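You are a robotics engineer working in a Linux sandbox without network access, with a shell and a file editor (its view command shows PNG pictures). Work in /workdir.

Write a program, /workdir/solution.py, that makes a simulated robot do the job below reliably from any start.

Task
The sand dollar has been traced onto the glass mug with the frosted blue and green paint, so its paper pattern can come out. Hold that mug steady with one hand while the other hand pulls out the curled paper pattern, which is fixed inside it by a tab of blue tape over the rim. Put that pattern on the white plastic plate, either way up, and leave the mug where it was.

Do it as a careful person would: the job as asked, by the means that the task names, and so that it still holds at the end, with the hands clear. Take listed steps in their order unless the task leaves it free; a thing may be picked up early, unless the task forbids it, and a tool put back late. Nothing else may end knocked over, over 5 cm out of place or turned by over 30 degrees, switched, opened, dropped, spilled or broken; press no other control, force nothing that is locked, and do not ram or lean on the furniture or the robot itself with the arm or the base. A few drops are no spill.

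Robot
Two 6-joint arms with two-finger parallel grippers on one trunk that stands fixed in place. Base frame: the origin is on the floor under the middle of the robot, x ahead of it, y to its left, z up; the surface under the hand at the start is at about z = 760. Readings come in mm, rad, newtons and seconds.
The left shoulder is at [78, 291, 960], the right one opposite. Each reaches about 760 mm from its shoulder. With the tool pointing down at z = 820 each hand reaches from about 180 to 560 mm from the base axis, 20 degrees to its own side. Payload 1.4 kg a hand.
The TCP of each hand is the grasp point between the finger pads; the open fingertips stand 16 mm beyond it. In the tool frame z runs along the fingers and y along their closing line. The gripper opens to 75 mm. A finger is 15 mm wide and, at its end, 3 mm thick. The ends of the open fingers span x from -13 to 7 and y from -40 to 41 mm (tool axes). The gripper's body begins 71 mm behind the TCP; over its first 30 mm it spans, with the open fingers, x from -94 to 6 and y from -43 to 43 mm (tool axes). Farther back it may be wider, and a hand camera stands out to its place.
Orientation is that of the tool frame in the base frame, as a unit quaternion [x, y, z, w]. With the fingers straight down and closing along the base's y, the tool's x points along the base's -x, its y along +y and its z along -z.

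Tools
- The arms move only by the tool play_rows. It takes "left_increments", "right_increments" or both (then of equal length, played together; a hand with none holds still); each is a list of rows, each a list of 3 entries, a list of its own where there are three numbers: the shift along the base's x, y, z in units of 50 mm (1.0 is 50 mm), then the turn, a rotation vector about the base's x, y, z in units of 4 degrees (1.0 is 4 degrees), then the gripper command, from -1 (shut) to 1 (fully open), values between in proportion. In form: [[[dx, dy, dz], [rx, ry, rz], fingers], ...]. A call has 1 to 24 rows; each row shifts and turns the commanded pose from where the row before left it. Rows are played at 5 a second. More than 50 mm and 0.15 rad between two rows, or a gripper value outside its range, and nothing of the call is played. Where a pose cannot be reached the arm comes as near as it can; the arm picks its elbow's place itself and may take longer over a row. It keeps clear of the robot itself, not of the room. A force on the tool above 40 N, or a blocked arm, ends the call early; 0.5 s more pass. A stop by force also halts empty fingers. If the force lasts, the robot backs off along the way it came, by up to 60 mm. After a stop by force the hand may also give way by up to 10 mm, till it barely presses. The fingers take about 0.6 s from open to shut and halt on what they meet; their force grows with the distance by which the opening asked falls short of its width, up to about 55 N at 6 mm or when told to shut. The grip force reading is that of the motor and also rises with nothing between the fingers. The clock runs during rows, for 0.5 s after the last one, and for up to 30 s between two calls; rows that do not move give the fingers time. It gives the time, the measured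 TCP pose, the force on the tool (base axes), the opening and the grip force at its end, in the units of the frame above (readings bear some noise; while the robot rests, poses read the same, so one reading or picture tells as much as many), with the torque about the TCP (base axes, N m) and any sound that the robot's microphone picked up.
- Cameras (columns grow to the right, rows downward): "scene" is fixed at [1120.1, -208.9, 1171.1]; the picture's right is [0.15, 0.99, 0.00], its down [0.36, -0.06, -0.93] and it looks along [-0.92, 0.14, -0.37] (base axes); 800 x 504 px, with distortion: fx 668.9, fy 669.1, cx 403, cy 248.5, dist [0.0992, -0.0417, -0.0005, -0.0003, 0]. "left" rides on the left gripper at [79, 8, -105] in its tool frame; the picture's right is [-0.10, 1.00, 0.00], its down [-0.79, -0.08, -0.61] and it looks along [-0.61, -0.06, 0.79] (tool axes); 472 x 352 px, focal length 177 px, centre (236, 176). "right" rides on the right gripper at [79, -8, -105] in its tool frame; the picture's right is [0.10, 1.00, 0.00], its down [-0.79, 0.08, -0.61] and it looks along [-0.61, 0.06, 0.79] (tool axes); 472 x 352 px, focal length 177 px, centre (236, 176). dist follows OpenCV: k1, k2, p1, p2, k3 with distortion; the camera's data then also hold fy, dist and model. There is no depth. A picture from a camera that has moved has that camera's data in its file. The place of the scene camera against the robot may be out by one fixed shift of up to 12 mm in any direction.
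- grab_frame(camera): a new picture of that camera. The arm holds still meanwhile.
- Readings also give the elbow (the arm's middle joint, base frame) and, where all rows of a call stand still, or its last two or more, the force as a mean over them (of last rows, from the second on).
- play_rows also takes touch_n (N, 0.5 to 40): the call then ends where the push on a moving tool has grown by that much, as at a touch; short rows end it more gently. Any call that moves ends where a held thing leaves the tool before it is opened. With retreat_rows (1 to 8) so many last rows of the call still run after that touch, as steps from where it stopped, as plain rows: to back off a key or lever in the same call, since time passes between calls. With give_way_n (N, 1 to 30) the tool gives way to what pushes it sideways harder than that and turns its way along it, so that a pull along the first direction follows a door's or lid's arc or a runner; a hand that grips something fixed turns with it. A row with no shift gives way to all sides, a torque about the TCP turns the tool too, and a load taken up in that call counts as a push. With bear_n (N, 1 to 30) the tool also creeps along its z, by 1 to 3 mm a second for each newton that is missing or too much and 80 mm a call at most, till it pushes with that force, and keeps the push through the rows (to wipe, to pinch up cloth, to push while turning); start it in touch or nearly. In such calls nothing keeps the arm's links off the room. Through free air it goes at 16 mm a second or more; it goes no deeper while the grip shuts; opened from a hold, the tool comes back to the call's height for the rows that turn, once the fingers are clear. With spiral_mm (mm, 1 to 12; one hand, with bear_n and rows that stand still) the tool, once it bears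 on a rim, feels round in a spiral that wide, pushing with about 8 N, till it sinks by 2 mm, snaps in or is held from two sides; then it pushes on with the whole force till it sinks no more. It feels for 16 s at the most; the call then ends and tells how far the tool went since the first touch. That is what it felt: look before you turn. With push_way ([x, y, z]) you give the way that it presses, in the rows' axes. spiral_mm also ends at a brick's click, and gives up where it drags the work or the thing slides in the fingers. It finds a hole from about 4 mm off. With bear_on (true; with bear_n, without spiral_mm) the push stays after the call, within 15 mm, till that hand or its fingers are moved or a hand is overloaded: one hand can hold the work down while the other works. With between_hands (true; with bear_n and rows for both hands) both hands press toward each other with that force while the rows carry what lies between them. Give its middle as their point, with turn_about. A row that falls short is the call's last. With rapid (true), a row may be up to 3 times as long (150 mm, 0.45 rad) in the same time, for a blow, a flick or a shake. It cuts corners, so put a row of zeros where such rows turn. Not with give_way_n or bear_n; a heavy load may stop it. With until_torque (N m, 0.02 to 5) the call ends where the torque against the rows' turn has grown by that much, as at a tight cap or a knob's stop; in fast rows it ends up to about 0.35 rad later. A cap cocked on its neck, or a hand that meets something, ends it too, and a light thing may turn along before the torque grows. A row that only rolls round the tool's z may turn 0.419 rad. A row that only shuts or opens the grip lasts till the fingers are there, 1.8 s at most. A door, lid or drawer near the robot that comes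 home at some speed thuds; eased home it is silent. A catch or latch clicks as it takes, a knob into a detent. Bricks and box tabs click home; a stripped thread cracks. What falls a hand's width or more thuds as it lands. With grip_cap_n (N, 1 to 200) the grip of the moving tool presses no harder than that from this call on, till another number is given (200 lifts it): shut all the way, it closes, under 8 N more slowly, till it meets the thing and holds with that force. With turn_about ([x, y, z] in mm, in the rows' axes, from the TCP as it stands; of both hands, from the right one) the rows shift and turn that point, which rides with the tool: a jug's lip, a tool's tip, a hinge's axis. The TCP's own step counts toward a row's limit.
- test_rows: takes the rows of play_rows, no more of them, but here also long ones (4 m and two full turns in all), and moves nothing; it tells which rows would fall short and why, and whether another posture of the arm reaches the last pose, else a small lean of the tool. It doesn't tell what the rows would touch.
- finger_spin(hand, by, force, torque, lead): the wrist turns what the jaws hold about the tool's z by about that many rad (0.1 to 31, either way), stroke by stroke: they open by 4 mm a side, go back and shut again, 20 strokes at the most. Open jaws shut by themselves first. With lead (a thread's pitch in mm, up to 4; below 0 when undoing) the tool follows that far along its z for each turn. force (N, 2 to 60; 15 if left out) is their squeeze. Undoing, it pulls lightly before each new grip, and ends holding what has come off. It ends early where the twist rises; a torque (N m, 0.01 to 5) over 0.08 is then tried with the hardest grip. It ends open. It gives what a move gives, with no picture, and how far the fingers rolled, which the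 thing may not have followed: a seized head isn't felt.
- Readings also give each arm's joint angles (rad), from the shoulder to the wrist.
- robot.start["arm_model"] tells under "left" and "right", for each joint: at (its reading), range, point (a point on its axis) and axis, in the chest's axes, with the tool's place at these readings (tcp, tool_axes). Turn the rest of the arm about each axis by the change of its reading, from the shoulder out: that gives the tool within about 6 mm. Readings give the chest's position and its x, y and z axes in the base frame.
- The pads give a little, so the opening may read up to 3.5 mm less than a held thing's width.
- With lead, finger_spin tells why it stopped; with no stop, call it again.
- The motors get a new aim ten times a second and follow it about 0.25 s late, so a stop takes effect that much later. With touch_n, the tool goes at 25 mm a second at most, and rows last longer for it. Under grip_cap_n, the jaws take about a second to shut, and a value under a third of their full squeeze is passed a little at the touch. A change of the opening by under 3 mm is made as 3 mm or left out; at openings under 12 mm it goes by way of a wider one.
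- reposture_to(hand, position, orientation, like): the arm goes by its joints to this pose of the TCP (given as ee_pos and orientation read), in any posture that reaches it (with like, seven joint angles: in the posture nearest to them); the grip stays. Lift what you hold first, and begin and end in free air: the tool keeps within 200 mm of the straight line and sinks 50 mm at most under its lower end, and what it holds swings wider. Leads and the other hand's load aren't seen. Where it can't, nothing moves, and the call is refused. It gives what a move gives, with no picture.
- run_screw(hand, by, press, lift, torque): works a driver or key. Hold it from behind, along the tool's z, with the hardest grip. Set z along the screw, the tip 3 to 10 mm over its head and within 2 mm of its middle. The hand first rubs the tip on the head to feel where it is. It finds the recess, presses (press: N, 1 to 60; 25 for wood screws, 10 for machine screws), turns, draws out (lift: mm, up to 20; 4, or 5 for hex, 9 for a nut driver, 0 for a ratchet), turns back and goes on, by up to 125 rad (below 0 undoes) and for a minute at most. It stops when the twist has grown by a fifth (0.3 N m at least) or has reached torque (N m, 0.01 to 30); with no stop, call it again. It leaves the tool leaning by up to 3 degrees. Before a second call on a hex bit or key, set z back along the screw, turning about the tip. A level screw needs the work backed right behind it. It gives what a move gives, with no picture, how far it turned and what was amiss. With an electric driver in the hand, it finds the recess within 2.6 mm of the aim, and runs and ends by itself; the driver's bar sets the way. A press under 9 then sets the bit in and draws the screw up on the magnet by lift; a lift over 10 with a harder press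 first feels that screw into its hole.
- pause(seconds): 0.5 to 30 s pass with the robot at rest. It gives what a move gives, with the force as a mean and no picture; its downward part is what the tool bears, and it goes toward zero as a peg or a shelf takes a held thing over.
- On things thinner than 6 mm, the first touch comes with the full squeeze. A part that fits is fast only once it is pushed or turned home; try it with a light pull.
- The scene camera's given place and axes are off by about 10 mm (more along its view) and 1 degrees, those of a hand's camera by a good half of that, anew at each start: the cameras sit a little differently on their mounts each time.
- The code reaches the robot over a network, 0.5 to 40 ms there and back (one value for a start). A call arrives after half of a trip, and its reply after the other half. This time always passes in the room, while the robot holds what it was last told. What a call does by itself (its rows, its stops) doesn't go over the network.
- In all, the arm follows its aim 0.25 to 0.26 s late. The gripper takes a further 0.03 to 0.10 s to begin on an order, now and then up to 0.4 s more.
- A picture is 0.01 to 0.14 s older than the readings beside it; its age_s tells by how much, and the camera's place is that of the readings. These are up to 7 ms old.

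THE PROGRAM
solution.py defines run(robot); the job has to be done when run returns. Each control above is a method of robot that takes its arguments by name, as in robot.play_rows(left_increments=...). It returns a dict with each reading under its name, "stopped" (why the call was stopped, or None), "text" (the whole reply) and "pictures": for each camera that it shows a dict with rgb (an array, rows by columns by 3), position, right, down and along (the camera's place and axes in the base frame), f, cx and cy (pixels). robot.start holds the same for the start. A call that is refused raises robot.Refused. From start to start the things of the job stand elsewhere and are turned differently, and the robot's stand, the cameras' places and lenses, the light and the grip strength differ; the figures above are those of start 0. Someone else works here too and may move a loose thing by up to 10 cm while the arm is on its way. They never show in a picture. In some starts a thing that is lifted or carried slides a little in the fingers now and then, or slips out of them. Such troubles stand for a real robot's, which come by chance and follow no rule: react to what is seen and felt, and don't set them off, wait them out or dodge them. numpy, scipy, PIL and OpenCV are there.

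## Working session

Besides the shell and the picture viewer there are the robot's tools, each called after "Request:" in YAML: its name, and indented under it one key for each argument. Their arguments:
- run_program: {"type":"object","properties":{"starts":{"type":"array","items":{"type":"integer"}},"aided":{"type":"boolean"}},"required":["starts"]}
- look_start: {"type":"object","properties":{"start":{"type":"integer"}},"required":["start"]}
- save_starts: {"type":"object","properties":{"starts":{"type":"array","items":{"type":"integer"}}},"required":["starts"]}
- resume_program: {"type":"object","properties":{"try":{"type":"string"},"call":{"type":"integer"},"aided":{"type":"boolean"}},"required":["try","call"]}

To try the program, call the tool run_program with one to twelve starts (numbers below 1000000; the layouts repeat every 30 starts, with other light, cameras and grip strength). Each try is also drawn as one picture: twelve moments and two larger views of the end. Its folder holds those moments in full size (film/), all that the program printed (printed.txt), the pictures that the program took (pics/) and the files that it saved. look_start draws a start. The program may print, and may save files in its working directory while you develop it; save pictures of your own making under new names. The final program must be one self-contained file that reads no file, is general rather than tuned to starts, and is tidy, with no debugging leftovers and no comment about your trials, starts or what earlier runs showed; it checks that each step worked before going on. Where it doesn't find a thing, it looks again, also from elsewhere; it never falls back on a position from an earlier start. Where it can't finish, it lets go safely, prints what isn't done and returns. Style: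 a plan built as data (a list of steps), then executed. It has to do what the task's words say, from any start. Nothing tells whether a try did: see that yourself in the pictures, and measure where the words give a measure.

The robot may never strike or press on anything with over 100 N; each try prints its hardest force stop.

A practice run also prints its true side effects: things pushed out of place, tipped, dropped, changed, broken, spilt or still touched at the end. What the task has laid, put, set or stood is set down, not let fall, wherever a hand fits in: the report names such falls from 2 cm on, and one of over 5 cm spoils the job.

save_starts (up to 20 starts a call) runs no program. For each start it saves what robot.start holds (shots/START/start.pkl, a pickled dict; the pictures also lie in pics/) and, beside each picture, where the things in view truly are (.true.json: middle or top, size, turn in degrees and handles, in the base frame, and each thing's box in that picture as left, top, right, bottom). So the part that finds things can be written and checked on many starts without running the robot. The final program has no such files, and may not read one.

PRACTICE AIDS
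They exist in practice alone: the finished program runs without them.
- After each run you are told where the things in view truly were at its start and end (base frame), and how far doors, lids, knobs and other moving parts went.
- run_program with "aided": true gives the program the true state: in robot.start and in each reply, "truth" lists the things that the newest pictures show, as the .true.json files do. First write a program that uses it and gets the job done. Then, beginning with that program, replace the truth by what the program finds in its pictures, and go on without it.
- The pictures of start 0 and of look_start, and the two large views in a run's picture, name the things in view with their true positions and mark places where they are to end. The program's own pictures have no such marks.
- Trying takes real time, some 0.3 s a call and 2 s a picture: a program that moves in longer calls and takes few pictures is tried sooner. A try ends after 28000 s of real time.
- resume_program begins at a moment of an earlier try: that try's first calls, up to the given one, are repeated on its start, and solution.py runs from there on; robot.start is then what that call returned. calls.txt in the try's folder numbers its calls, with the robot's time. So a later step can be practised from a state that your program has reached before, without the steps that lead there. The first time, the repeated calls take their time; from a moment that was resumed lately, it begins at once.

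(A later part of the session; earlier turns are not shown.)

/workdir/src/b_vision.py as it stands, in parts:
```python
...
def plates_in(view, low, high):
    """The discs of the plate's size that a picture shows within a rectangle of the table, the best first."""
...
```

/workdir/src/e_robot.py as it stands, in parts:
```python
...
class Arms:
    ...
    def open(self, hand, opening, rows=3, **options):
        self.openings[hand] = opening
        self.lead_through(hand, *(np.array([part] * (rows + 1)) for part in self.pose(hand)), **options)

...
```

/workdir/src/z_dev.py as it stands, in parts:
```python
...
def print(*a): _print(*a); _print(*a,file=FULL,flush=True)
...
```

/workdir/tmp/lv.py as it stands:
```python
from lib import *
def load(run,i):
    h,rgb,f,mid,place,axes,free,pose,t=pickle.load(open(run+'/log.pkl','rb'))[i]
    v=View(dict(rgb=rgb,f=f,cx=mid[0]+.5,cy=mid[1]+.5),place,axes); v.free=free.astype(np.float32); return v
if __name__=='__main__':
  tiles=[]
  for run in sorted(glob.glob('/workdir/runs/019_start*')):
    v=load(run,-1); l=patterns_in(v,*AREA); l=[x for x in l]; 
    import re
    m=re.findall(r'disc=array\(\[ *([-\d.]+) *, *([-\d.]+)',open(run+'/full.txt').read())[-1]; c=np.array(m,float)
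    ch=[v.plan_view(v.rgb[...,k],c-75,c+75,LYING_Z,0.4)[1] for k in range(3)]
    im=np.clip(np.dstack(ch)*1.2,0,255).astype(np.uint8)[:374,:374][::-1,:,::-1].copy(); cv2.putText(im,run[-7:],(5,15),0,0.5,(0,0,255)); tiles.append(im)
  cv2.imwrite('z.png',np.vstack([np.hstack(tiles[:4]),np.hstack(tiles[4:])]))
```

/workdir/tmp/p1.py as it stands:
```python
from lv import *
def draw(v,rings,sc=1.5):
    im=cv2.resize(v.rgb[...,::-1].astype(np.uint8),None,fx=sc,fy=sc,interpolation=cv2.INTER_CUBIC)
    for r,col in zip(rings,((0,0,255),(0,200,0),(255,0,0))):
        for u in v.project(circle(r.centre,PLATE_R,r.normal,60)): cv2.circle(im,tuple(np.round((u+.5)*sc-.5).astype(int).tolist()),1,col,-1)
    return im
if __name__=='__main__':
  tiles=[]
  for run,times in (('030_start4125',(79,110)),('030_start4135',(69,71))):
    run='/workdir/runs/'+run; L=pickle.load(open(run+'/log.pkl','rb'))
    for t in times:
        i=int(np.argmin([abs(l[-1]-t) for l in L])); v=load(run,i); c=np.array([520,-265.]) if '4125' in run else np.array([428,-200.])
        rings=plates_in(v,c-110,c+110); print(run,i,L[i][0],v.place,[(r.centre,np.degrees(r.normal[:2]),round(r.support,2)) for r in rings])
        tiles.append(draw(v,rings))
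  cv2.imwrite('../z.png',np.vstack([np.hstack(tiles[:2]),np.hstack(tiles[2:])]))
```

Request:
run_program:
  starts: [4125,4135,4123,3003,5223,5233,5245,5240,5247,5228,5242,5249]

```text
start 4125: the program ran to its end; ended at 192 s after 108 calls; force stops 0; side effects: none; picture: runs/031_start4125/film.png
truly, at the start (base frame, mm): painted glass mug middle [493.0, 142.0, 807.0], turned -98.0 degrees; taped pattern middle [448.0, 112.0, 822.0], turned -98.0 degrees; plastic plate middle [520.0, -273.0, 769.0], turned 51.0 degrees; mixing cup middle [720.0, -435.0, 780.0], turned -90.0 degrees
truly, at the end (base frame, mm): painted glass mug middle [490.0, 139.0, 807.0], turned -97.0 degrees; taped pattern middle [521.0, -272.0, 769.0], turned 148.0 degrees; plastic plate middle [526.0, -272.0, 769.0], turned 50.0 degrees
roles right 6.6 (8, 48) (220, 30) 0.0 
Couldn't lay the pattern on the plate: the plate isn't to be seen where it stood.
Couldn't lay the pattern on the plate: the plate isn't to be seen where it stood.
Done.

start 4135: the program ran to its end; ended at 104 s after 61 calls; force stops 0; side effects: none; picture: runs/031_start4135/film.png
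truly, at the start (base frame, mm): painted glass mug middle [520.0, 215.0, 807.0], turned -75.0 degrees; taped pattern middle [490.0, 170.0, 822.0], turned -75.0 degrees; plastic plate middle [428.0, -200.0, 769.0], turned -59.0 degrees
truly, at the end (base frame, mm): painted glass mug middle [525.0, 214.0, 807.0], turned -76.0 degrees; taped pattern middle [431.0, -196.0, 774.0], turned -108.0 degrees; plastic plate middle [428.0, -200.0, 769.0], turned -59.0 degrees; stirring stick middle [620.0, -500.0, 761.0], turned -84.0 degrees
truly, parts that move: grey bottle flip lid turns from 0 (shut) to 150 (open) degrees: -0 at the start, -0 to -0 on the way, -0 at the end
roles left 16.1 (352, 54) (126, 62) -52.0 
Done.

start 4123: the program ran to its end; ended at 109 s after 64 calls; force stops 0; side effects: none; picture: runs/031_start4123/film.png
truly, at the start (base frame, mm): painted glass mug middle [451.0, 105.0, 807.0], turned -64.0 degrees; taped pattern middle [431.0, 56.0, 822.0], turned -64.0 degrees; plastic plate middle [545.0, -208.0, 769.0], turned -93.0 degrees
truly, at the end (base frame, mm): painted glass mug middle [441.0, 110.0, 807.0], turned -63.0 degrees; taped pattern middle [518.0, -200.0, 774.0], turned -46.0 degrees; plastic plate middle [547.0, -209.0, 769.0], turned -93.0 degrees
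roles left 10.3 (352, 54) (119, 38) -52.0 
Done.

start 3003: the program ran to its end; ended at 98 s after 58 calls; force stops 0; side effects: none; picture: runs/031_start3003/film.png
truly, at the start (base frame, mm): painted glass mug middle [414.0, 130.0, 807.0], turned -35.0 degrees; taped pattern middle [420.0, 77.0, 822.0], turned -35.0 degrees; plastic plate middle [460.0, -245.0, 769.0], turned -54.0 degrees; mixing cup middle [670.0, -385.0, 780.0], turned -90.0 degrees
truly, at the end (base frame, mm): painted glass mug middle [422.0, 123.0, 807.0], turned -33.0 degrees; taped pattern middle [437.0, -257.0, 774.0], turned -8.0 degrees; plastic plate middle [465.0, -244.0, 769.0], turned -54.0 degrees; stirring stick middle [620.0, -500.0, 761.0], turned -84.0 degrees
roles right 10.4 (352, 48) (124, 62) 0.0 
Done.

start 5223: the program ran to its end; ended at 97 s after 56 calls; force stops 0; side effects: none; picture: runs/031_start5223/film.png
truly, at the start (base frame, mm): painted glass mug middle [414.0, 130.0, 807.0], turned -35.0 degrees; taped pattern middle [420.0, 77.0, 822.0], turned -35.0 degrees; plastic plate middle [460.0, -245.0, 769.0], turned -54.0 degrees
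truly, at the end (base frame, mm): painted glass mug middle [421.0, 128.0, 807.0], turned -33.0 degrees; taped pattern middle [448.0, -239.0, 774.0], turned -12.0 degrees; plastic plate middle [460.0, -245.0, 769.0], turned -54.0 degrees; stirring stick middle [620.0, -500.0, 761.0], turned -84.0 degrees
roles right 10.3 (352, 48) (124, 62) 0.0 
Done.

start 5233: the program ran to its end; ended at 111 s after 65 calls; force stops 0; side effects: none; picture: runs/031_start5233/film.png
truly, at the start (base frame, mm): painted glass mug middle [451.0, 105.0, 807.0], turned -64.0 degrees; taped pattern middle [431.0, 56.0, 822.0], turned -64.0 degrees; plastic plate middle [545.0, -208.0, 769.0], turned -93.0 degrees
truly, at the end (base frame, mm): painted glass mug middle [454.0, 107.0, 807.0], turned -67.0 degrees; taped pattern middle [538.0, -201.0, 774.0], turned -70.0 degrees; plastic plate middle [545.0, -208.0, 769.0], turned -93.0 degrees
roles left 10.4 (352, 54) (119, 38) -52.0 
Done.

start 5245: the program ran to its end; ended at 106 s after 62 calls; force stops 0; side effects: none; picture: runs/031_start5245/film.png
truly, at the start (base frame, mm): painted glass mug middle [520.0, 215.0, 807.0], turned -75.0 degrees; taped pattern middle [490.0, 170.0, 822.0], turned -75.0 degrees; plastic plate middle [428.0, -200.0, 769.0], turned -59.0 degrees; blank glass mug middle [663.0, 681.0, 807.0], turned 70.0 degrees
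truly, at the end (base frame, mm): painted glass mug middle [530.0, 216.0, 807.0], turned -80.0 degrees; taped pattern middle [426.0, -191.0, 774.0], turned -92.0 degrees; plastic plate middle [429.0, -203.0, 769.0], turned -60.0 degrees; stirring stick middle [620.0, -500.0, 761.0], turned -84.0 degrees
truly, parts that move: grey bottle flip lid turns from 0 (shut) to 150 (open) degrees: -0 at the start, -0 to -0 on the way, -0 at the end
roles left 16.4 (352, 54) (126, 62) -52.0 
Done.

start 5240: the program ran to its end; ended at 185 s after 106 calls; force stops 0; side effects: none; picture: runs/031_start5240/film.png
truly, at the start (base frame, mm): painted glass mug middle [552.0, 403.0, 807.0], turned -110.0 degrees; taped pattern middle [502.0, 383.0, 822.0], turned -110.0 degrees; plastic plate middle [506.0, -13.0, 769.0], turned 59.0 degrees
truly, at the end (base frame, mm): painted glass mug middle [557.0, 400.0, 807.0], turned -112.0 degrees; taped pattern middle [501.0, -12.0, 769.0], turned 169.0 degrees; plastic plate middle [506.0, -13.0, 769.0], turned 59.0 degrees
roles right 5.5 (8, 48) (193, -10) 0.0 fetched
Done.

start 5247: the program ran to its end; ended at 98 s after 56 calls; force stops 0; side effects: none; picture: runs/031_start5247/film.png
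truly, at the start (base frame, mm): painted glass mug middle [506.0, 240.0, 807.0], turned -128.0 degrees; taped pattern middle [452.0, 237.0, 822.0], turned -128.0 degrees; plastic plate middle [455.0, -120.0, 769.0], turned -16.0 degrees; masking tape roll middle [741.0, 309.0, 772.0], turned -65.0 degrees
truly, at the end (base frame, mm): painted glass mug middle [514.0, 245.0, 807.0], turned -138.0 degrees; taped pattern middle [442.0, -116.0, 774.0], turned -111.0 degrees; plastic plate middle [456.0, -121.0, 769.0], turned -16.0 degrees; stirring stick middle [620.0, -500.0, 761.0], turned -84.0 degrees
truly, parts that move: grey bottle flip lid turns from 0 (shut) to 150 (open) degrees: -0 at the start, -0 to -0 on the way, -0 at the end
roles left 8.9 (4, 0) (171, 62) 0.0 
Done.

start 5228: the program ran to its end; ended at 103 s after 60 calls; force stops 0; side effects: none; picture: runs/031_start5228/film.png
truly, at the start (base frame, mm): painted glass mug middle [470.0, 76.0, 807.0], turned -114.0 degrees; taped pattern middle [419.0, 59.0, 822.0], turned -114.0 degrees; plastic plate middle [416.0, -342.0, 769.0], turned -9.0 degrees; blank glass mug middle [663.0, 681.0, 807.0], turned 70.0 degrees
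truly, at the end (base frame, mm): painted glass mug middle [470.0, 75.0, 807.0], turned -116.0 degrees; taped pattern middle [410.0, -341.0, 769.0], turned 168.0 degrees; plastic plate middle [416.0, -342.0, 769.0], turned -9.0 degrees; stirring stick middle [620.0, -500.0, 761.0], turned -84.0 degrees
truly, parts that move: grey bottle flip lid turns from 0 (shut) to 150 (open) degrees: -0 at the start, -0 to -0 on the way, -0 at the end
roles right 6.7 (8, 42) (206, 38) 0.0 
Done.

start 5242: the program ran to its end; ended at 110 s after 61 calls; force stops 0; side effects: none; picture: runs/031_start5242/film.png
truly, at the start (base frame, mm): painted glass mug middle [465.0, -10.0, 807.0], turned -71.0 degrees; taped pattern middle [439.0, -56.0, 822.0], turned -71.0 degrees; plastic plate middle [409.0, -374.0, 769.0], turned 33.0 degrees; mixing cup middle [620.0, -385.0, 780.0], turned -90.0 degrees; masking tape roll middle [691.0, 309.0, 772.0], turned -65.0 degrees
truly, at the end (base frame, mm): painted glass mug middle [463.0, -9.0, 807.0], turned -70.0 degrees; taped pattern middle [408.0, -367.0, 774.0], turned -109.0 degrees; plastic plate middle [410.0, -375.0, 769.0], turned 32.0 degrees; stirring stick middle [570.0, -500.0, 761.0], turned -84.0 degrees; mixing cup middle [620.0, -385.0, 780.0], turned -90.0 degrees
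truly, parts that move: grey bottle flip lid turns from 0 (shut) to 150 (open) degrees: -0 at the start, -0 to -0 on the way, -0 at the end; flow medium bottle flip lid turns from 0 (shut) to 150 (open) degrees: -0 at the start, -0 to -0 on the way, -0 at the end
roles left 8.8 (352, 42) (135, 30) -52.0 
Done.

start 5249: the program ran to its end; ended at 97 s after 56 calls; force stops 0; side effects: none; picture: runs/031_start5249/film.png
truly, at the start (base frame, mm): painted glass mug middle [451.0, 126.0, 807.0], turned -161.0 degrees; taped pattern middle [405.0, 152.0, 822.0], turned -161.0 degrees; plastic plate middle [415.0, -220.0, 769.0], turned 173.0 degrees; masking tape roll middle [691.0, 359.0, 772.0], turned -65.0 degrees
truly, at the end (base frame, mm): painted glass mug middle [449.0, 127.0, 807.0], turned -157.0 degrees; taped pattern middle [412.0, -227.0, 774.0], turned -137.0 degrees; plastic plate middle [416.0, -221.0, 769.0], turned 173.0 degrees; stirring stick middle [570.0, -450.0, 761.0], turned -84.0 degrees; mixing cup middle [620.0, -335.0, 780.0], turned -90.0 degrees
truly, parts that move: grey bottle flip lid turns from 0 (shut) to 150 (open) degrees: -0 at the start, -0 to -0 on the way, -0 at the end
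roles left 6.4 (4, 6) (179, 38) 0.0 
Done.
```

```bash
cd /workdir; for d in runs/031_*; do echo "$(basename $d): $(awk '/lay the pattern on the plate/{f=1} f&&/fit_plate/{g=1; printf "%s | ", $0; next} g&&/move/{match($0,/miss \[[^]]*\]/); printf "%s ", substr($0,RSTART+5,RLENGTH-5)} /see that|Couldn/{if(g)exit}' $d/full.txt | tr -s ' ' | cut -c1-330)"; done; sed -n '/let go of the mug/,$p' runs/031_start4125/full.txt | cut -c1-150 | tail -42; cd tmp; cat > p6.py <<'EOF'
from p1 import *
run='/workdir/runs/031_start4125'; L=pickle.load(open(run+'/log.pkl','rb')); tiles=[]
for i,l in enumerate(L):
    if l[0]=='right' and 68<l[-1]<100 or i==len(L)-3:
        v=load(run,i); c=np.array([520,-265.]); rings=plates_in(v,c-110,c+110); print(i,l[-1],[(r.centre,np.degrees(r.normal[:2]),round(r.support,2)) for r in rings[:2]]); tiles.append(draw(v,rings[:1],1.2))
cv2.imwrite('../z.png',np.vstack([np.hstack(tiles[:2]),np.hstack((tiles+tiles)[2:4])]))
EOF
python p6.py
```

```text
031_start3003:  fit_plate [ 2. 0.2 -0.5] [ 0.2 -1. ] sup 0.54 h 115 | [2.3 1.3 0. ] [-1. -0.1 -1.1] [0.5 0.8 1. ] [0.7 0.2 1. ] [4.4 1.1 6.6] [4.8 0.7 6. ] [-0.9 0.5 -1.9] [-1. -1.1 -2.4] [-0.8 0.8 0.1] [-2.3 -0.6 -1.1] 
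031_start4123:  fit_plate [-2.8 4.4 -6.2] [-1.1 7.5] sup 0.49 h 145 | [ 0.6 -0.9 0.1] [-1.1 -1.4 0. ] [-0.3 2.1 -4.1] [-0.3 -0.1 0.1] [-1.3 -1.6 1.1] [ 2.7 -0.5 5.2] [ 0.7 -3.4 5.2] [0.7 0.2 0.8] [-0.3 2.2 -6.7] [ 0.2 0.7 -2.1] [-1.7 0.2 -0.3] 
031_start4125:  fit_plate [-5.6 11.8 10.6] [3.8 8.1] sup 0.23 h 94 | 
031_start4135:  fit_plate [-1.6 0.5 -4.9] [-0.4 2. ] sup 0.35 h 130 | [-0.3 0.6 -1.6] [-0.8 0.3 -2.3] [-0.4 0.6 0.2] [ 0.4 -0.2 0.6] [ 0.1 -0.2 -0.4] [-2. 0.8 -6.2] [ 0.4 -0.2 1.9] [-0.1 0.9 -1.9] 
031_start5223:  fit_plate [ 1.5 1.5 -1.2] [ 0.2 -1.3] sup 0.46 h 120 | [ 0.5 -0.5 -0.7] [-0.6 -0. -1.4] [-0.1 -0. -0.5] [-0.1 -0.2 -0.5] [-1.5 2.2 -1.5] [ 1.6 -0.4 -1. ] [-0.7 -0.1 1.1] [-1.4 -0.6 1.1] 
031_start5228:  fit_plate [ 4.1 -0.7 -1. ] [ 1.2 -2.6] sup 0.49 h 111 | [ 0.2 -0. -1.4] [ 0.8 0.3 -1.4] [ 1. -0.1 -1.1] [ 0.3 -1.4 0.8] [-0.1 1.5 -0.8] [-0.7 0.5 -1.5] [-0.6 0.3 1. ] [-1.1 0.8 -0.1] 
031_start5233:  fit_plate [-4.5 3.4 -7.2] [-1.3 8.5] sup 0.52 h 138 | [ 0.5 -0.1 -2.7] [ 1.2 -2. 5.1] [-1. 0.8 -4. ] [ 0.4 -0.7 1.3] [ 0.3 -0.4 -0.5] [0.5 0.5 0.3] [ 1.4 -0.6 5. ] [-0.3 -0.1 -2. ] [-1.7 1.4 -8.1] [-0.5 -0.3 0.7] [-0.2 0. -2.4] 
031_start5240:  fit_plate [-1.1 1.4 -2.5] [-1.7 -0.9] sup 0.35 h 109 | [-1. 1.3 -4.7] [-0.3 -1.4 -5.8] [ 1. 1.2 -1.1] [ 1.5 -0.6 -0.2] [-1.6 0.2 -2.3] [ 0.3 0.3 -1.9] [-0. -0.5 1.1] [-0.8 1.2 -0.6] 
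031_start5242:  fit_plate [-2.6 -3.4 0.8] [-0.9 -0.1] sup 0.60 h 124 | [-0.1 0.6 -1.4] [ 0.1 -1.3 0.8] [-1.4 0.3 -2.5] [-0.3 -0.3 0.5] [ 0.9 -1.9 3.9] [-0.1 0.7 -8. ] [1. 1.6 0.6] [-0.1 0.6 -2.8] 
031_start5245:  fit_plate [-3.8 1.6 -3. ] [-1.2 4.5] sup 0.58 h 130 | [-1. -0.5 0.8] [ 0.2 1. -1.6] [-1. 0.4 -1.2] [0.4 0.1 0.9] [ 2.8 -3.5 6.9] [ 1.6 -3.7 6.5] [ 0.9 0.6 -1.2] [-0.8 0.9 -4.2] [-0.8 1.2 -1.8] [-0.2 1.1 -0.9] 
031_start5247:  fit_plate [ 1.4 -3.4 -1. ] [ 1.7 -2.8] sup 0.53 h 79 | [-0.3 0.1 -0. ] [-0. -1. 0.1] [ 1.1 1.1 -0. ] [-1.1 -0.3 -0.8] [ 2. -0.6 2.2] [-0.3 1.3 -2.1] [-0.5 0.5 -1.6] [0. 0.2 1.3] 
031_start5249:  fit_plate [ 3. 2.7 -0.5] [1.7 5.1] sup 0.69 h 78 | [ 0. -1.1 0.6] [ 0.3 0.5 -0.5] [-0.6 1. -1.2] [ 0.1 -0.5 0. ] [ 0.9 -0.7 2.4] [-0.5 0.1 -3.9] [ 0.5 0.4 -1. ] [ 0. -0.5 0.5] 
    t136 plate left [ 520.3 -266.6  777. ]
           t139 joints left 2 at [ 430.  -150.   943.3] miss [ 0.   2.7 -0.3]
    t139 plate left [ 520.5 -265.   777. ]
t139 find the mug
           t143 joints left 2 at [ 433.1  145.  1006.7] miss [-0.4  2.7 -5.9]
    t143 mug left (array([489.1, 120.5]), 182, False)
           t145 joints left 2 at [481.  122.  964.3] miss [ 1.3 -0.7  0.6]
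    t145 mug left (array([488.4, 118. ]), 182, False)
t145 lay the pattern on the plate
           t149 joints left 2 at [ 303.1  466.2 1044.7] miss [ 2.4  1.5 -0.2]
           route [ 0 80  0  0] 3 [517.5 542.8 206.4 121.5] [510.8 264.8 104.9  92.6] 0.0s
           t153 joints right 3 at [ 471.1 -280.5  905.7] miss [-0.3  0.6 -1.3]
           t156 joints right 2 at [ 515.9 -303.3  881. ] miss [-1.2  0.3 -0.1]
           t158 joints right 2 at [ 443.1 -267.6  975.6] miss [ 0.7 -0.8  0.3]
           t163 move right [ 523.6 -306.5  818.1] miss [-0.3 -1.  -1.1] [ 0.2  0.  -0.5] q [-21  56 224 -52  30 119] [-5.1, 1.5, 1.8]
       fit_plate [ -3.4 -20.2  -5.3] [-6.8  6.2] sup 0.26 h 131
           t164 move right [ 522.9 -308.2  810.3] miss [ 0.5 -0.2 -0. ] [-0.1 -0.1  0. ] q [-21  58 224 -54  30 118] [-2.5, 1.2, 2.2]
           t164 move right [ 522.4 -308.9  803.6] miss [0.6 0.2 1.4] [-0.1 -0.1  0.3] q [-21  60 224 -56  31 118] [-0.1, 0.3, 3.1]
           t165 move right [ 522.  -309.6  796.9] miss [4.  0.2 5.8] [ 0.2 -1.2 -0.2] q [-21  62 224 -60  31 119] [-1.2, 1.6, 4.9]
           t166 move right [ 522.  -309.6  796.9] miss [ 2.6 -0.   3.7] [ 0.4 -0.9 -0.1] q [-22  63 224 -60  31 119] [1.0, 0.0, 3.6]
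           t167 move right [ 521.5 -310.2  790.2] miss [ 2.  -0.5  2.9] [ 0.2 -0.9  0.1] q [-22  65 225 -63  32 118] [0.9, 0.4, 2.8]
           t168 move right [ 521.1 -310.9  783.5] miss [-2.   0.9 -3. ] [-0.3  0.3  0.3] q [-22  68 225 -63  31 117] [1.0, 0.3, 1.1]
           t172 move right [ 512.  -312.2  795.5] miss [-3.1  1.  -5.3] [-0.2  1.3  0.2] q [-23  62 229 -62  31 116] [3.1, 0.7, -2.7]
           t174 move right [ 484.4 -317.2  807.4] miss [-2.8 -0.4 -2. ] [-0.   0.7 -0.2] q [-26  52 241 -64  34 114] [3.2, 0.1, -3.1]
           t175 move right [ 481.6 -317.6  870.4] miss [-3.   1.6 -3.2] [0.1 0.5 0.3] q [-26  27 238 -35  34 114] [0.2, 0.5, -2.4]
t175 see that the pattern lies on the plate
           route [ 0 80  0  0] 3 [524.  310.4  82.8 109.4] [504.2 303.6 141.5 206.8] 0.0s
           t178 joints right 3 at [ 493.6 -266.1  919.1] miss [-0.5  0.3  0.8]
       patterns #36 [Lying(disc=array([ 523.7, -259. ,  770. ]), tab=array([ 511.1, -298.9,  770. ]))]
t178 raise the hands
t178 raise the hands
t178 see where the mug stands
           t182 joints left 2 at [ 434.1  143.  1013.6] miss [0.5 0.2 1. ]
    t182 mug left (array([489.4, 120. ]), 182, False)
           t185 joints left 2 at [481.5 120.3 964.5] miss [ 1.4 -2.   0.8]
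    t185 mug left (array([489. , 117.7]), 182, False)
t185 carry the mug back
t185 raise the hands
t185 park the arms
           t189 joints left 2 at [ 302.9  468.  1046.4] miss [2.2 3.3 1.5]
           t192 joints right 2 at [ 299.6 -464.5 1043.9] miss [-1.1  0.2 -1. ]
Done.
17 80.6 [(array([ 522.6, -279. ,  756.5]), array([3.9, 9. ]), 0.55), (array([ 522.6, -279. ,  756.5]), array([3.9, 9. ]), 0.55)]
18 82.7 [(array([ 832.7, -368.5,  722.4]), array([-8. , -4.9]), 0.42), (array([ 799.8, -369.6,  743.2]), array([-2.3, -5.5]), 0.42)]
19 85.5 []
20 89.7 [(array([ 761.9, -364.2,  756.6]), array([-3.2,  4.8]), 0.38)]
36 178.4 [(array([ 541.3, -261.2,  757.2]), array([ 6.3, -2.3]), 0.37), (array([ 541.5, -261.4,  756.9]), array([ 6.3, -2.6]), 0.37)]
```

```bash
cd /workdir; ls; wc -l src/*.py; cat mk.sh
```

```text
mk.sh
pics
runs
shots
solution.py
src
start0
tmp
z.png
   65 src/a_head.py
  295 src/b_vision.py
  153 src/c_arms.py
  246 src/d_plan.py
  171 src/e_robot.py
  410 src/f_job.py
   63 src/x_exp.py
   22 src/y_exp.py
   65 src/z_dev.py
 1490 total
#!/bin/sh
cd /workdir
if [ "$1" = final ]; then cat src/[a-w]_*.py > solution.py; else cat src/[a-w]_*.py src/z_dev.py > solution.py; fi
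python -c "import solution"
```

```bash
cd /workdir; cat src/a_head.py src/b_vision.py
```

```text
"""Pull the taped paper pattern out of the painted glass mug and lay it on the plate.

One hand pinches the mug's wall, the other pinches the tab of tape across the rim and draws the pattern up.
All places come from the hand cameras. Lengths are in mm and angles in rad, in the base frame unless named otherwise.
"""
import itertools
import math
from collections import namedtuple

import cv2
import numpy as np
from scipy.ndimage import map_coordinates
from scipy.optimize import least_squares
from scipy.spatial.transform import Rotation, Slerp

UP = np.array([0.0, 0.0, 1.0])
SIDE = {'left': 1.0, 'right': -1.0}
OTHER = {'left': 'right', 'right': 'left'}

# The things' own measures.
TABLE_Z = 760.0
RIM_R, RIM_Z = 54.5, 853.0
TAB_R, TAB_THICKNESS = 56.3, 10.6
HANDLE_FROM_TAB = math.radians(-96.5)
PLATE_R, PLATE_RIM_Z, PLATE_FLOOR_Z = 104.0, 777.0, 764.0
LYING_Z = 770.0


def dot(a, b):
    return (a * b).sum(-1)


def unit(v):
    return v / np.linalg.norm(v, axis=-1, keepdims=True)


def turn(rotvec):
    return Rotation.from_rotvec(rotvec).as_matrix()


def turn_between(start, end):
    return Rotation.from_matrix(end @ start.T).as_rotvec()


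def bearing(angle):
    return np.array([math.cos(angle), math.sin(angle), 0.0])


def wrapped(angle):
    return (angle + math.pi) % (2 * math.pi) - math.pi


def apart(a, b):
    """The distance between two places as seen from above."""
    return float(np.linalg.norm((a - b)[:2]))


def tilt_to(normal):
    """The least turn that takes the vertical to a normal."""
    return turn(np.cross(UP, normal) / max(np.sinc(math.acos(min(normal[2], 1.0)) / math.pi), 1e-6))


def circle(centre, radius, normal=UP, count=72):
    t = np.arange(count) * 2 * math.pi / count
    return centre + radius * np.c_[np.cos(t), np.sin(t), 0 * t] @ tilt_to(normal).T


# ------------------------------------------------------------------ seeing

# A finger's outline as its camera sees it, in the tool frame, with y counted from the pad.
FINGER_OUTER = np.array([[6, 2.59, 14], [6, 3.17, 11], [6, 3.88, 7], [6, 4.61, 3], [6, 5.33, -1], [6, 6.22, -6],
                         [6, 7.53, -12], [6, 10.83, -20], [6, 14.21, -28], [6, 17.6, -36], [6, 20.98, -44]])
FINGER_INNER = np.array([[-4.84, 0, 15], [-8.13, 0, 12], [-11.65, 0, 8], [-16.01, 0, 3], [-21.12, 0.19, -3],
                         [-27.0, 0.5, -10], [-33.68, 0.88, -18], [-40.49, 1.28, -26]])
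FINGER_TIP = np.array([[5.5, 1.5, 16], [4, 2, 8]])

Ring = namedtuple('Ring', 'centre normal support')
Mug = namedtuple('Mug', 'centre normal tab')
Lying = namedtuple('Lying', 'disc tab')


def nominal_mount(hand):
    """The hand camera's place and axes in the tool frame, as built."""
    s = SIDE[hand]
    axes = np.array([[-0.0975 * s, 0.9952, 0], [-0.7868, -0.0769 * s, -0.6123], [-0.6094, -0.06 * s, 0.7906]]).T
    return np.array([79.0, 8 * s, -105.0]), Rotation.from_matrix(axes).as_matrix()


def sample(image, uv, order=1):
    return map_coordinates(image, [uv[..., 1], uv[..., 0]], order=order, mode='nearest')


def blur(image, sigma):
    return cv2.GaussianBlur(image, (0, 0), sigma)


class View:
    """A hand camera's picture, with the camera's place and axes (columns: right, down, along) in some frame."""

    def __init__(self, picture, place, axes):
        self.rgb = picture['rgb'].astype(np.float32)
        self.grey = self.rgb.mean(2)
        self.place, self.axes = place, axes
        self.f, self.middle = picture['f'], np.array([picture['cx'], picture['cy']]) - 0.5
        self.free = np.ones(self.grey.shape, np.float32)
        red, green, blue = cv2.split(blur(self.rgb, 0.6))
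        self.blue = (((blue - red) / (blue + red + 12) > 0.24) & (blue > 1.18 * green + 2)).astype(np.float32)

    def project(self, points, shift=0.0, tilt=np.eye(3)):
        seen = (points - self.place - shift) @ tilt @ self.axes
        return seen[..., :2] / np.maximum(seen[..., 2:], 1.0) * self.f + self.middle

    def on_plane(self, uv, point, normal=UP):
        xy = (uv - self.middle) / self.f
        rays = np.concatenate([xy, np.ones_like(xy[..., :1])], -1) @ self.axes.T
        return self.place + rays * (((point - self.place) @ normal) / (rays @ normal))[..., None]

    def shows(self, uv):
        return map_coordinates(self.free, [uv[..., 1], uv[..., 0]], order=0, cval=0.0) > 0.5

    def scale_at(self, point):
        return self.f / np.linalg.norm(point - self.place)

    def dark_lines(self, scale):
        """How much darker than its surroundings each pixel of a line as thin as the rim is."""
        smooth, size = blur(self.grey, 0.7), int(6 * scale) * 2 + 3
        ground = cv2.morphologyEx(smooth, cv2.MORPH_CLOSE, cv2.getStructuringElement(cv2.MORPH_ELLIPSE, (size, size)))
        return (ground - smooth) / (ground + 25)

    def plan_view(self, image, low, high, z, step):
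        """An image redrawn from above on a level plane: the grid's places, its values, and where they are seen."""
        x, y = np.meshgrid(np.arange(low[0], high[0], step), np.arange(low[1], high[1], step))
        places = np.stack([x, y, np.full_like(x, z)], -1)
        uv = self.project(places)
        return places, sample(image, uv), self.shows(uv).astype(np.float32)


def on_finger(points, side, width):
    return (points + [0, width / 2, 0]) * [1, side, 1]


def calibrate_mount(view, width):
    """The camera's true place and axes in the tool frame, from the fingers' outline, and the share of it that fits."""
    edges = [on_finger(part, side, width) for side in (-1, 1) for part in (FINGER_OUTER, FINGER_INNER)]
    tips = [on_finger(FINGER_TIP, side, width) for side in (-1, 1)]
    points = np.vstack(edges + [tip[:1] for tip in tips])
    outward = [unit(np.gradient(view.project(edge), axis=0))[:, ::-1] * [way, -way] for edge, way in zip(edges, (-1, 1, 1, -1))]
    outward = np.vstack(outward + [unit(-np.diff(view.project(tip), axis=0)) for tip in tips])
    level = np.log(blur(view.grey, 1.2) + 20)
    steps = np.arange(-18, 18.1, 1.3)
    shifts = np.stack(np.meshgrid(steps, steps, steps), -1).reshape(-1, 1, 3)
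    uv = view.project(points, shifts)
    contrast = np.minimum(sample(level, uv + 2 * outward) - sample(level, uv - 1.5 * outward), 0.8).mean(1)
    x = np.r_[shifts[contrast.argmax(), 0], 0, 0, 0]
    spread = np.array([5, 5, 6, 0.005, 0.005, 0.005])
    for reach in (3.5, 2.5, 2.0):
        lines = view.project(points, x[:3], turn(x[3:]))[:, None] + np.arange(-reach, reach, 0.1)[:, None] * outward[:, None]
        slope = np.gradient(sample(blur(view.grey, 0.6), lines, 3), 0.1, axis=1)
        found, strong = lines[np.arange(len(lines)), slope.argmax(1)], slope.max(1) > 8
        fit = least_squares(
            lambda v: np.r_[dot(view.project(points, v[:3], turn(v[3:])) - found, outward) * strong / 0.25, v / spread],
            x, loss='cauchy', f_scale=1.5, x_scale=spread)
        x = fit.x
    return view.place + x[:3], turn(x[3:]) @ view.axes, np.mean(strong & (np.abs(fit.fun[:len(points)]) < 2.5))


def clear_of_hand(view, width):
    """Where the hand's own fingers and body leave the picture free; the view is given in the tool frame."""
    covered = np.zeros(view.grey.shape, np.uint8)
    finger = np.vstack([FINGER_TIP[:1], FINGER_OUTER, [[6, 27, -70], [6, 0, -70], [-94, 0, -64]], FINGER_INNER[::-1]])
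    for side in (-1, 1):
        cv2.fillPoly(covered, [np.round(view.project(on_finger(finger, side, width))).astype(np.int32)], 1)
    half = max(width / 2 + 28, 45)
    body = np.array([[x, y, z] for x in (-94, 6) for y in (-half, half) for z in (-62, -130)], float)
    cv2.fillConvexPoly(covered, cv2.convexHull(np.round(view.project(body)).astype(np.int32)), 1)
    return 1.0 - cv2.dilate(covered, np.ones((5, 5), np.uint8)).astype(np.float32)


def ring_votes(places, seen, evidence, radii, step, most):
    """The likeliest middles (place, radius, score) of level rings, given the evidence for a ring's piece by direction."""
    angles = np.arange(40) * 2 * math.pi / 40
    pieces = [(evidence(math.cos(a), math.sin(a)) * seen).astype(np.float32) for a in angles]
    scores = np.zeros((len(radii),) + seen.shape, np.float32)
    for score, radius in zip(scores, radii):
        for angle, piece in zip(angles, pieces):
            move = np.array([[1, 0, -radius / step * math.cos(angle)], [0, 1, -radius / step * math.sin(angle)]])
            score += cv2.warpAffine(piece, move, seen.shape[::-1]) / len(angles)
    best, found = scores.max(0), []
    for _ in range(most):
        row, column = np.unravel_index(best.argmax(), best.shape)
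        found.append((places[row, column], radii[scores[:, row, column].argmax()], float(best[row, column])))
        cv2.circle(best, (int(column), int(row)), int(14 / step), -1.0, -1)
    return found


def fit_ring(view, centre, radius, normal, evidence, floor, reaches, slack, noise):
    """Fit a ring of known size to the strongest evidence along lines across it."""
    scale = max(view.scale_at(centre), 0.8)
    near_tape = cv2.dilate(view.blue, np.ones((5, 5), np.uint8))
    x = np.r_[centre, 0, 0]

    def drawn(v):
        return view.project(circle(v[:3], radius, turn([v[3], v[4], 0]) @ normal, 120))

    for reach in reaches:
        uv = drawn(x)
        across = unit(np.roll(uv, -1, 0) - np.roll(uv, 1, 0))[:, ::-1] * [1, -1]
        across *= np.sign(dot(across, uv - uv.mean(0)))[:, None]
        s = np.arange(-reach, reach, 0.1) * scale
        strength = evidence(uv[:, None] + s[:, None] * across[:, None], 0.1 * scale)
        best, peak = strength.argmax(1), strength.max(1)
        weight = np.maximum(strength - 0.6 * peak[:, None], 0) * (np.abs(s - s[best, None]) < 2.5 * scale)
        found = uv + across * (dot(weight, s) / (weight.sum(1) + 1e-9))[:, None]
        use = (peak > floor) & (best > 0) & (best < len(s) - 1) & view.shows(found) & (sample(near_tape, found) < 0.1)
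        fit = least_squares(lambda v: np.r_[dot(drawn(v) - found, across) * use / noise, v[3:] / slack, (v[:3] - centre) / 40],
                            x, loss='cauchy', f_scale=4 if reach > 4.5 else 1.5, x_scale=[1, 1, 1, 0.02, 0.02])
        x = fit.x
    return Ring(x[:3], turn([x[3], x[4], 0]) @ normal, float(np.mean(use & (np.abs(fit.fun[:120]) < 2.5))))


def fit_rim(view, centre, normal=UP, slack=0.06):
    scale = view.scale_at(centre)
    dark = blur(view.dark_lines(scale), max(0.5, 0.5 * scale))
    return fit_ring(view, centre, RIM_R, normal, lambda lines, _: sample(dark, lines, 3), 0.08, (6, 4, 3, 2.5), slack, 0.3)


def line_finder(level, sigma, full):
    """A function that tells how clearly each pixel lies on a dark line across a direction, given by cosine and sine."""
    gy, gx = np.gradient(blur(level, sigma))
    (gxy, gxx), gyy = np.gradient(gx), np.gradient(gy, axis=0)

    def dark_line(c, s):
        across = gxx * c * c + 2 * gxy * c * s + gyy * s * s
        return np.clip((across - np.abs(gxx + gyy - across)) * sigma ** 2 - 0.4 * sigma * np.abs(gx * c + gy * s), 0, full) / full

    return dark_line


def rim_near(view, pivot, mug):
    """The rim that fits best near where it's expected, given that the hand's reading is off by a tilt about a pivot."""
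    scale = view.scale_at(mug.centre)
    dark_line = line_finder(np.log(blur(view.grey, 0.5) + 20), max(0.8, 0.8 * scale), 0.04)
    grow = np.ones((2 * round(1.2 * scale) + 1,) * 2, np.uint8)
    lines = np.array([cv2.dilate((dark_line(math.cos(a), math.sin(a)) * view.free).astype(np.float32), grow)
                      for a in np.arange(8) * math.pi / 8])
    tape = blur(view.blue, 2 * scale)

    def expected(normal):
        return pivot + tilt_to(normal) @ tilt_to(mug.normal).T @ (mug.centre - pivot)

    def likelihood(centre, normal):
        off, tab = centre - expected(normal), centre + tilt_to(normal) @ (TAB_R * bearing(mug.tab) - 3 * UP)
        return 0.12 * sample(tape, view.project(tab)) - dot(off, off) / 4000 - 4 * np.sum((normal - mug.normal) ** 2)

    steps = np.arange(-18, 19, 3.0)
    shifts = np.stack(np.meshgrid(steps, steps, steps), -1).reshape(-1, 3)
    guesses = []
    for tilt in itertools.product(np.radians([-6, -3, 0, 3, 6]), repeat=2):
        normal = turn([*tilt, 0]) @ mug.normal
        centres = expected(normal) + shifts
        uv = view.project(centres[:, None] + circle(np.zeros(3), RIM_R, normal, 48))
        along = np.gradient(uv[len(uv) // 2], axis=0)
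        way = np.round(np.arctan2(along[:, 0], -along[:, 1]) * 8 / math.pi).astype(int) % 8
        column, row = np.clip(np.round(uv), 0, np.subtract(view.grey.shape[::-1], 1)).astype(int).transpose(2, 0, 1)
        score = lines[way, row, column].mean(1) + likelihood(centres, normal)
        guesses += [(score[k], centres[k], normal) for k in np.argsort(-score)[:2]]
    rings = [fit_rim(view, centre, normal, 0.04) for _, centre, normal in sorted(guesses, key=lambda guess: -guess[0])[:14]]
    return max(rings, key=lambda ring: ring.support + likelihood(ring.centre[None], ring.normal)[0])


def rims_in(view, low, high):
    """The rings of the mug's size and height that a picture shows within a rectangle of the table, the best first."""
    level = np.log(blur(view.grey, 0.5) + 20)
    places, flat, seen = view.plan_view(level, np.subtract(low, 70), np.add(high, 70), RIM_Z, 2.0)
    rings = []
    for place, radius, _ in ring_votes(places, seen, line_finder(flat, 1.3, 0.025), np.arange(46, 65, 2.0), 2.0, 4):
        ring = fit_rim(view, view.place + (place - view.place) * RIM_R / radius)
        if ring.support > 0.25 and ring.normal[2] > math.cos(0.2):
            rings.append(ring)
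    return sorted(rings, key=lambda ring: -ring.support)


def tab_on(view, ring):
    """The bearing of the tab of blue tape on a rim, or None."""
    count = 720
    tape = blur(view.blue, 0.8) * view.free

    def tape_at(radius, height):
        return sample(tape, view.project(circle(ring.centre + height * ring.normal, radius, ring.normal, count)))

    cover = tape_at(55.5, 1.5) > 0.3
    beside = (tape_at(70, 10) + tape_at(45, 16)) / 2
    first = int(np.argmin(cover))
    change = np.diff(np.r_[np.roll(cover, -first), False].astype(int))
    tabs = []
    for a, b in zip(np.nonzero(change > 0)[0] + 1 + first, np.nonzero(change < 0)[0] + 1 + first):
        length = (b - a) * 2 * math.pi / count * TAB_R
        if 18 < length < 46:
            tabs.append((abs(length - 28) / 10 + beside[np.arange(a, b) % count].mean() * 3, (a + b - 1) * math.pi / count))
    return min(tabs)[1] if tabs else None


def coolness(view):
    """How much bluer than the table each pixel is; the white plate is a little so, in light and shade alike.

    Pixels that are too bright to have a tint get that of their neighbours."""
    level = np.log(view.rgb + 10)
    sound = (view.rgb.max(2) < 252).astype(np.float32)
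    tint = (level[..., 2] - level[..., :2].mean(2)) * sound
    tint = (blur(tint, 1.0) + 0.05 * blur(tint, 6)) / (blur(sound, 1.0) + 0.05 * blur(sound, 6) + 1e-6)
    return np.clip(tint - np.median(tint[view.free * sound > 0]), -0.05, 0.08)


def fit_plate(view, centre, normal=UP, slack=0.06):
    cool = blur(coolness(view), 0.8)
    return fit_ring(view, centre, PLATE_R, normal, lambda lines, step: -np.gradient(sample(cool, lines, 3), step, axis=1),
                    0.004, (8, 5, 3, 3), slack, 0.5)


def plates_in(view, low, high):
    """The discs of the plate's size that a picture shows within a rectangle of the table, the best first."""
    places, flat, seen = view.plan_view(coolness(view), np.subtract(low, 130), np.add(high, 130), PLATE_RIM_Z, 3.0)
    gy, gx = np.gradient(blur(flat, 1.5))

    def cool_inside(c, s):
        return np.clip(-(gx * c + gy * s) - np.abs(gy * c - gx * s), 0, 0.005) / 0.005

    rings = []
    for place, radius, _ in ring_votes(places, seen, cool_inside, np.arange(86, 128, 3.0), 3.0, 2):
        lean = 0.09 * unit((place - view.place) * [1, 1, 0])
        for normal in (UP, unit(UP + lean), unit(UP - lean)):
            ring = fit_plate(view, view.place + (place - view.place) * PLATE_R / radius, normal)
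            if ring.support > 0.35 and ring.normal[2] > math.cos(0.2):
                rings.append(ring)
    return sorted(rings, key=lambda ring: -ring.support)


def tape_near(view, place):
    """The middle of the blue tape that lies near a place and at its height, or None."""
    places, blue, seen = view.plan_view(view.blue, place[:2] - 30, place[:2] + 30, place[2], 1.0)
    tape = (blue * seen > 0.5) & (np.linalg.norm(places - place, axis=-1) < 30)
    return places[tape].mean(0) if tape.sum() > 150 else None


def patterns_in(view, low, high):
    """The places within a rectangle of the table where a black disc lies with a blue tab beside it."""
    step = 1.5
    places, grey, seen = view.plan_view(view.grey, np.subtract(low, 60), np.add(high, 60), LYING_Z, step)
    blue = (sample(view.blue, view.project(places)) > 0.5) & (seen > 0)
    ground = cv2.morphologyEx(blur(grey, 2), cv2.MORPH_CLOSE, np.ones((51, 51), np.uint8))
    dark = (grey < 0.55 * ground) & (seen > 0) & (cv2.dilate(blue.astype(np.uint8), np.ones((5, 5), np.uint8)) == 0)

    def patches(mask, least, most):
        brush = cv2.getStructuringElement(cv2.MORPH_ELLIPSE, (7, 7))
        mask = cv2.morphologyEx(cv2.morphologyEx(mask.astype(np.uint8), cv2.MORPH_CLOSE, brush), cv2.MORPH_OPEN, brush)
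        count, labels, stats, _ = cv2.connectedComponentsWithStats(mask)
        return [places[labels == k].mean(0) for k in range(1, count) if least < stats[k, cv2.CC_STAT_AREA] * step ** 2 < most]

    pairs = [Lying(disc, tab) for disc in patches(dark, 750, 2800) for tab in patches(blue, 220, 1500)]
    return sorted((pair for pair in pairs if 26 < apart(*pair) < 58), key=lambda pair: abs(apart(*pair) - 41))
```

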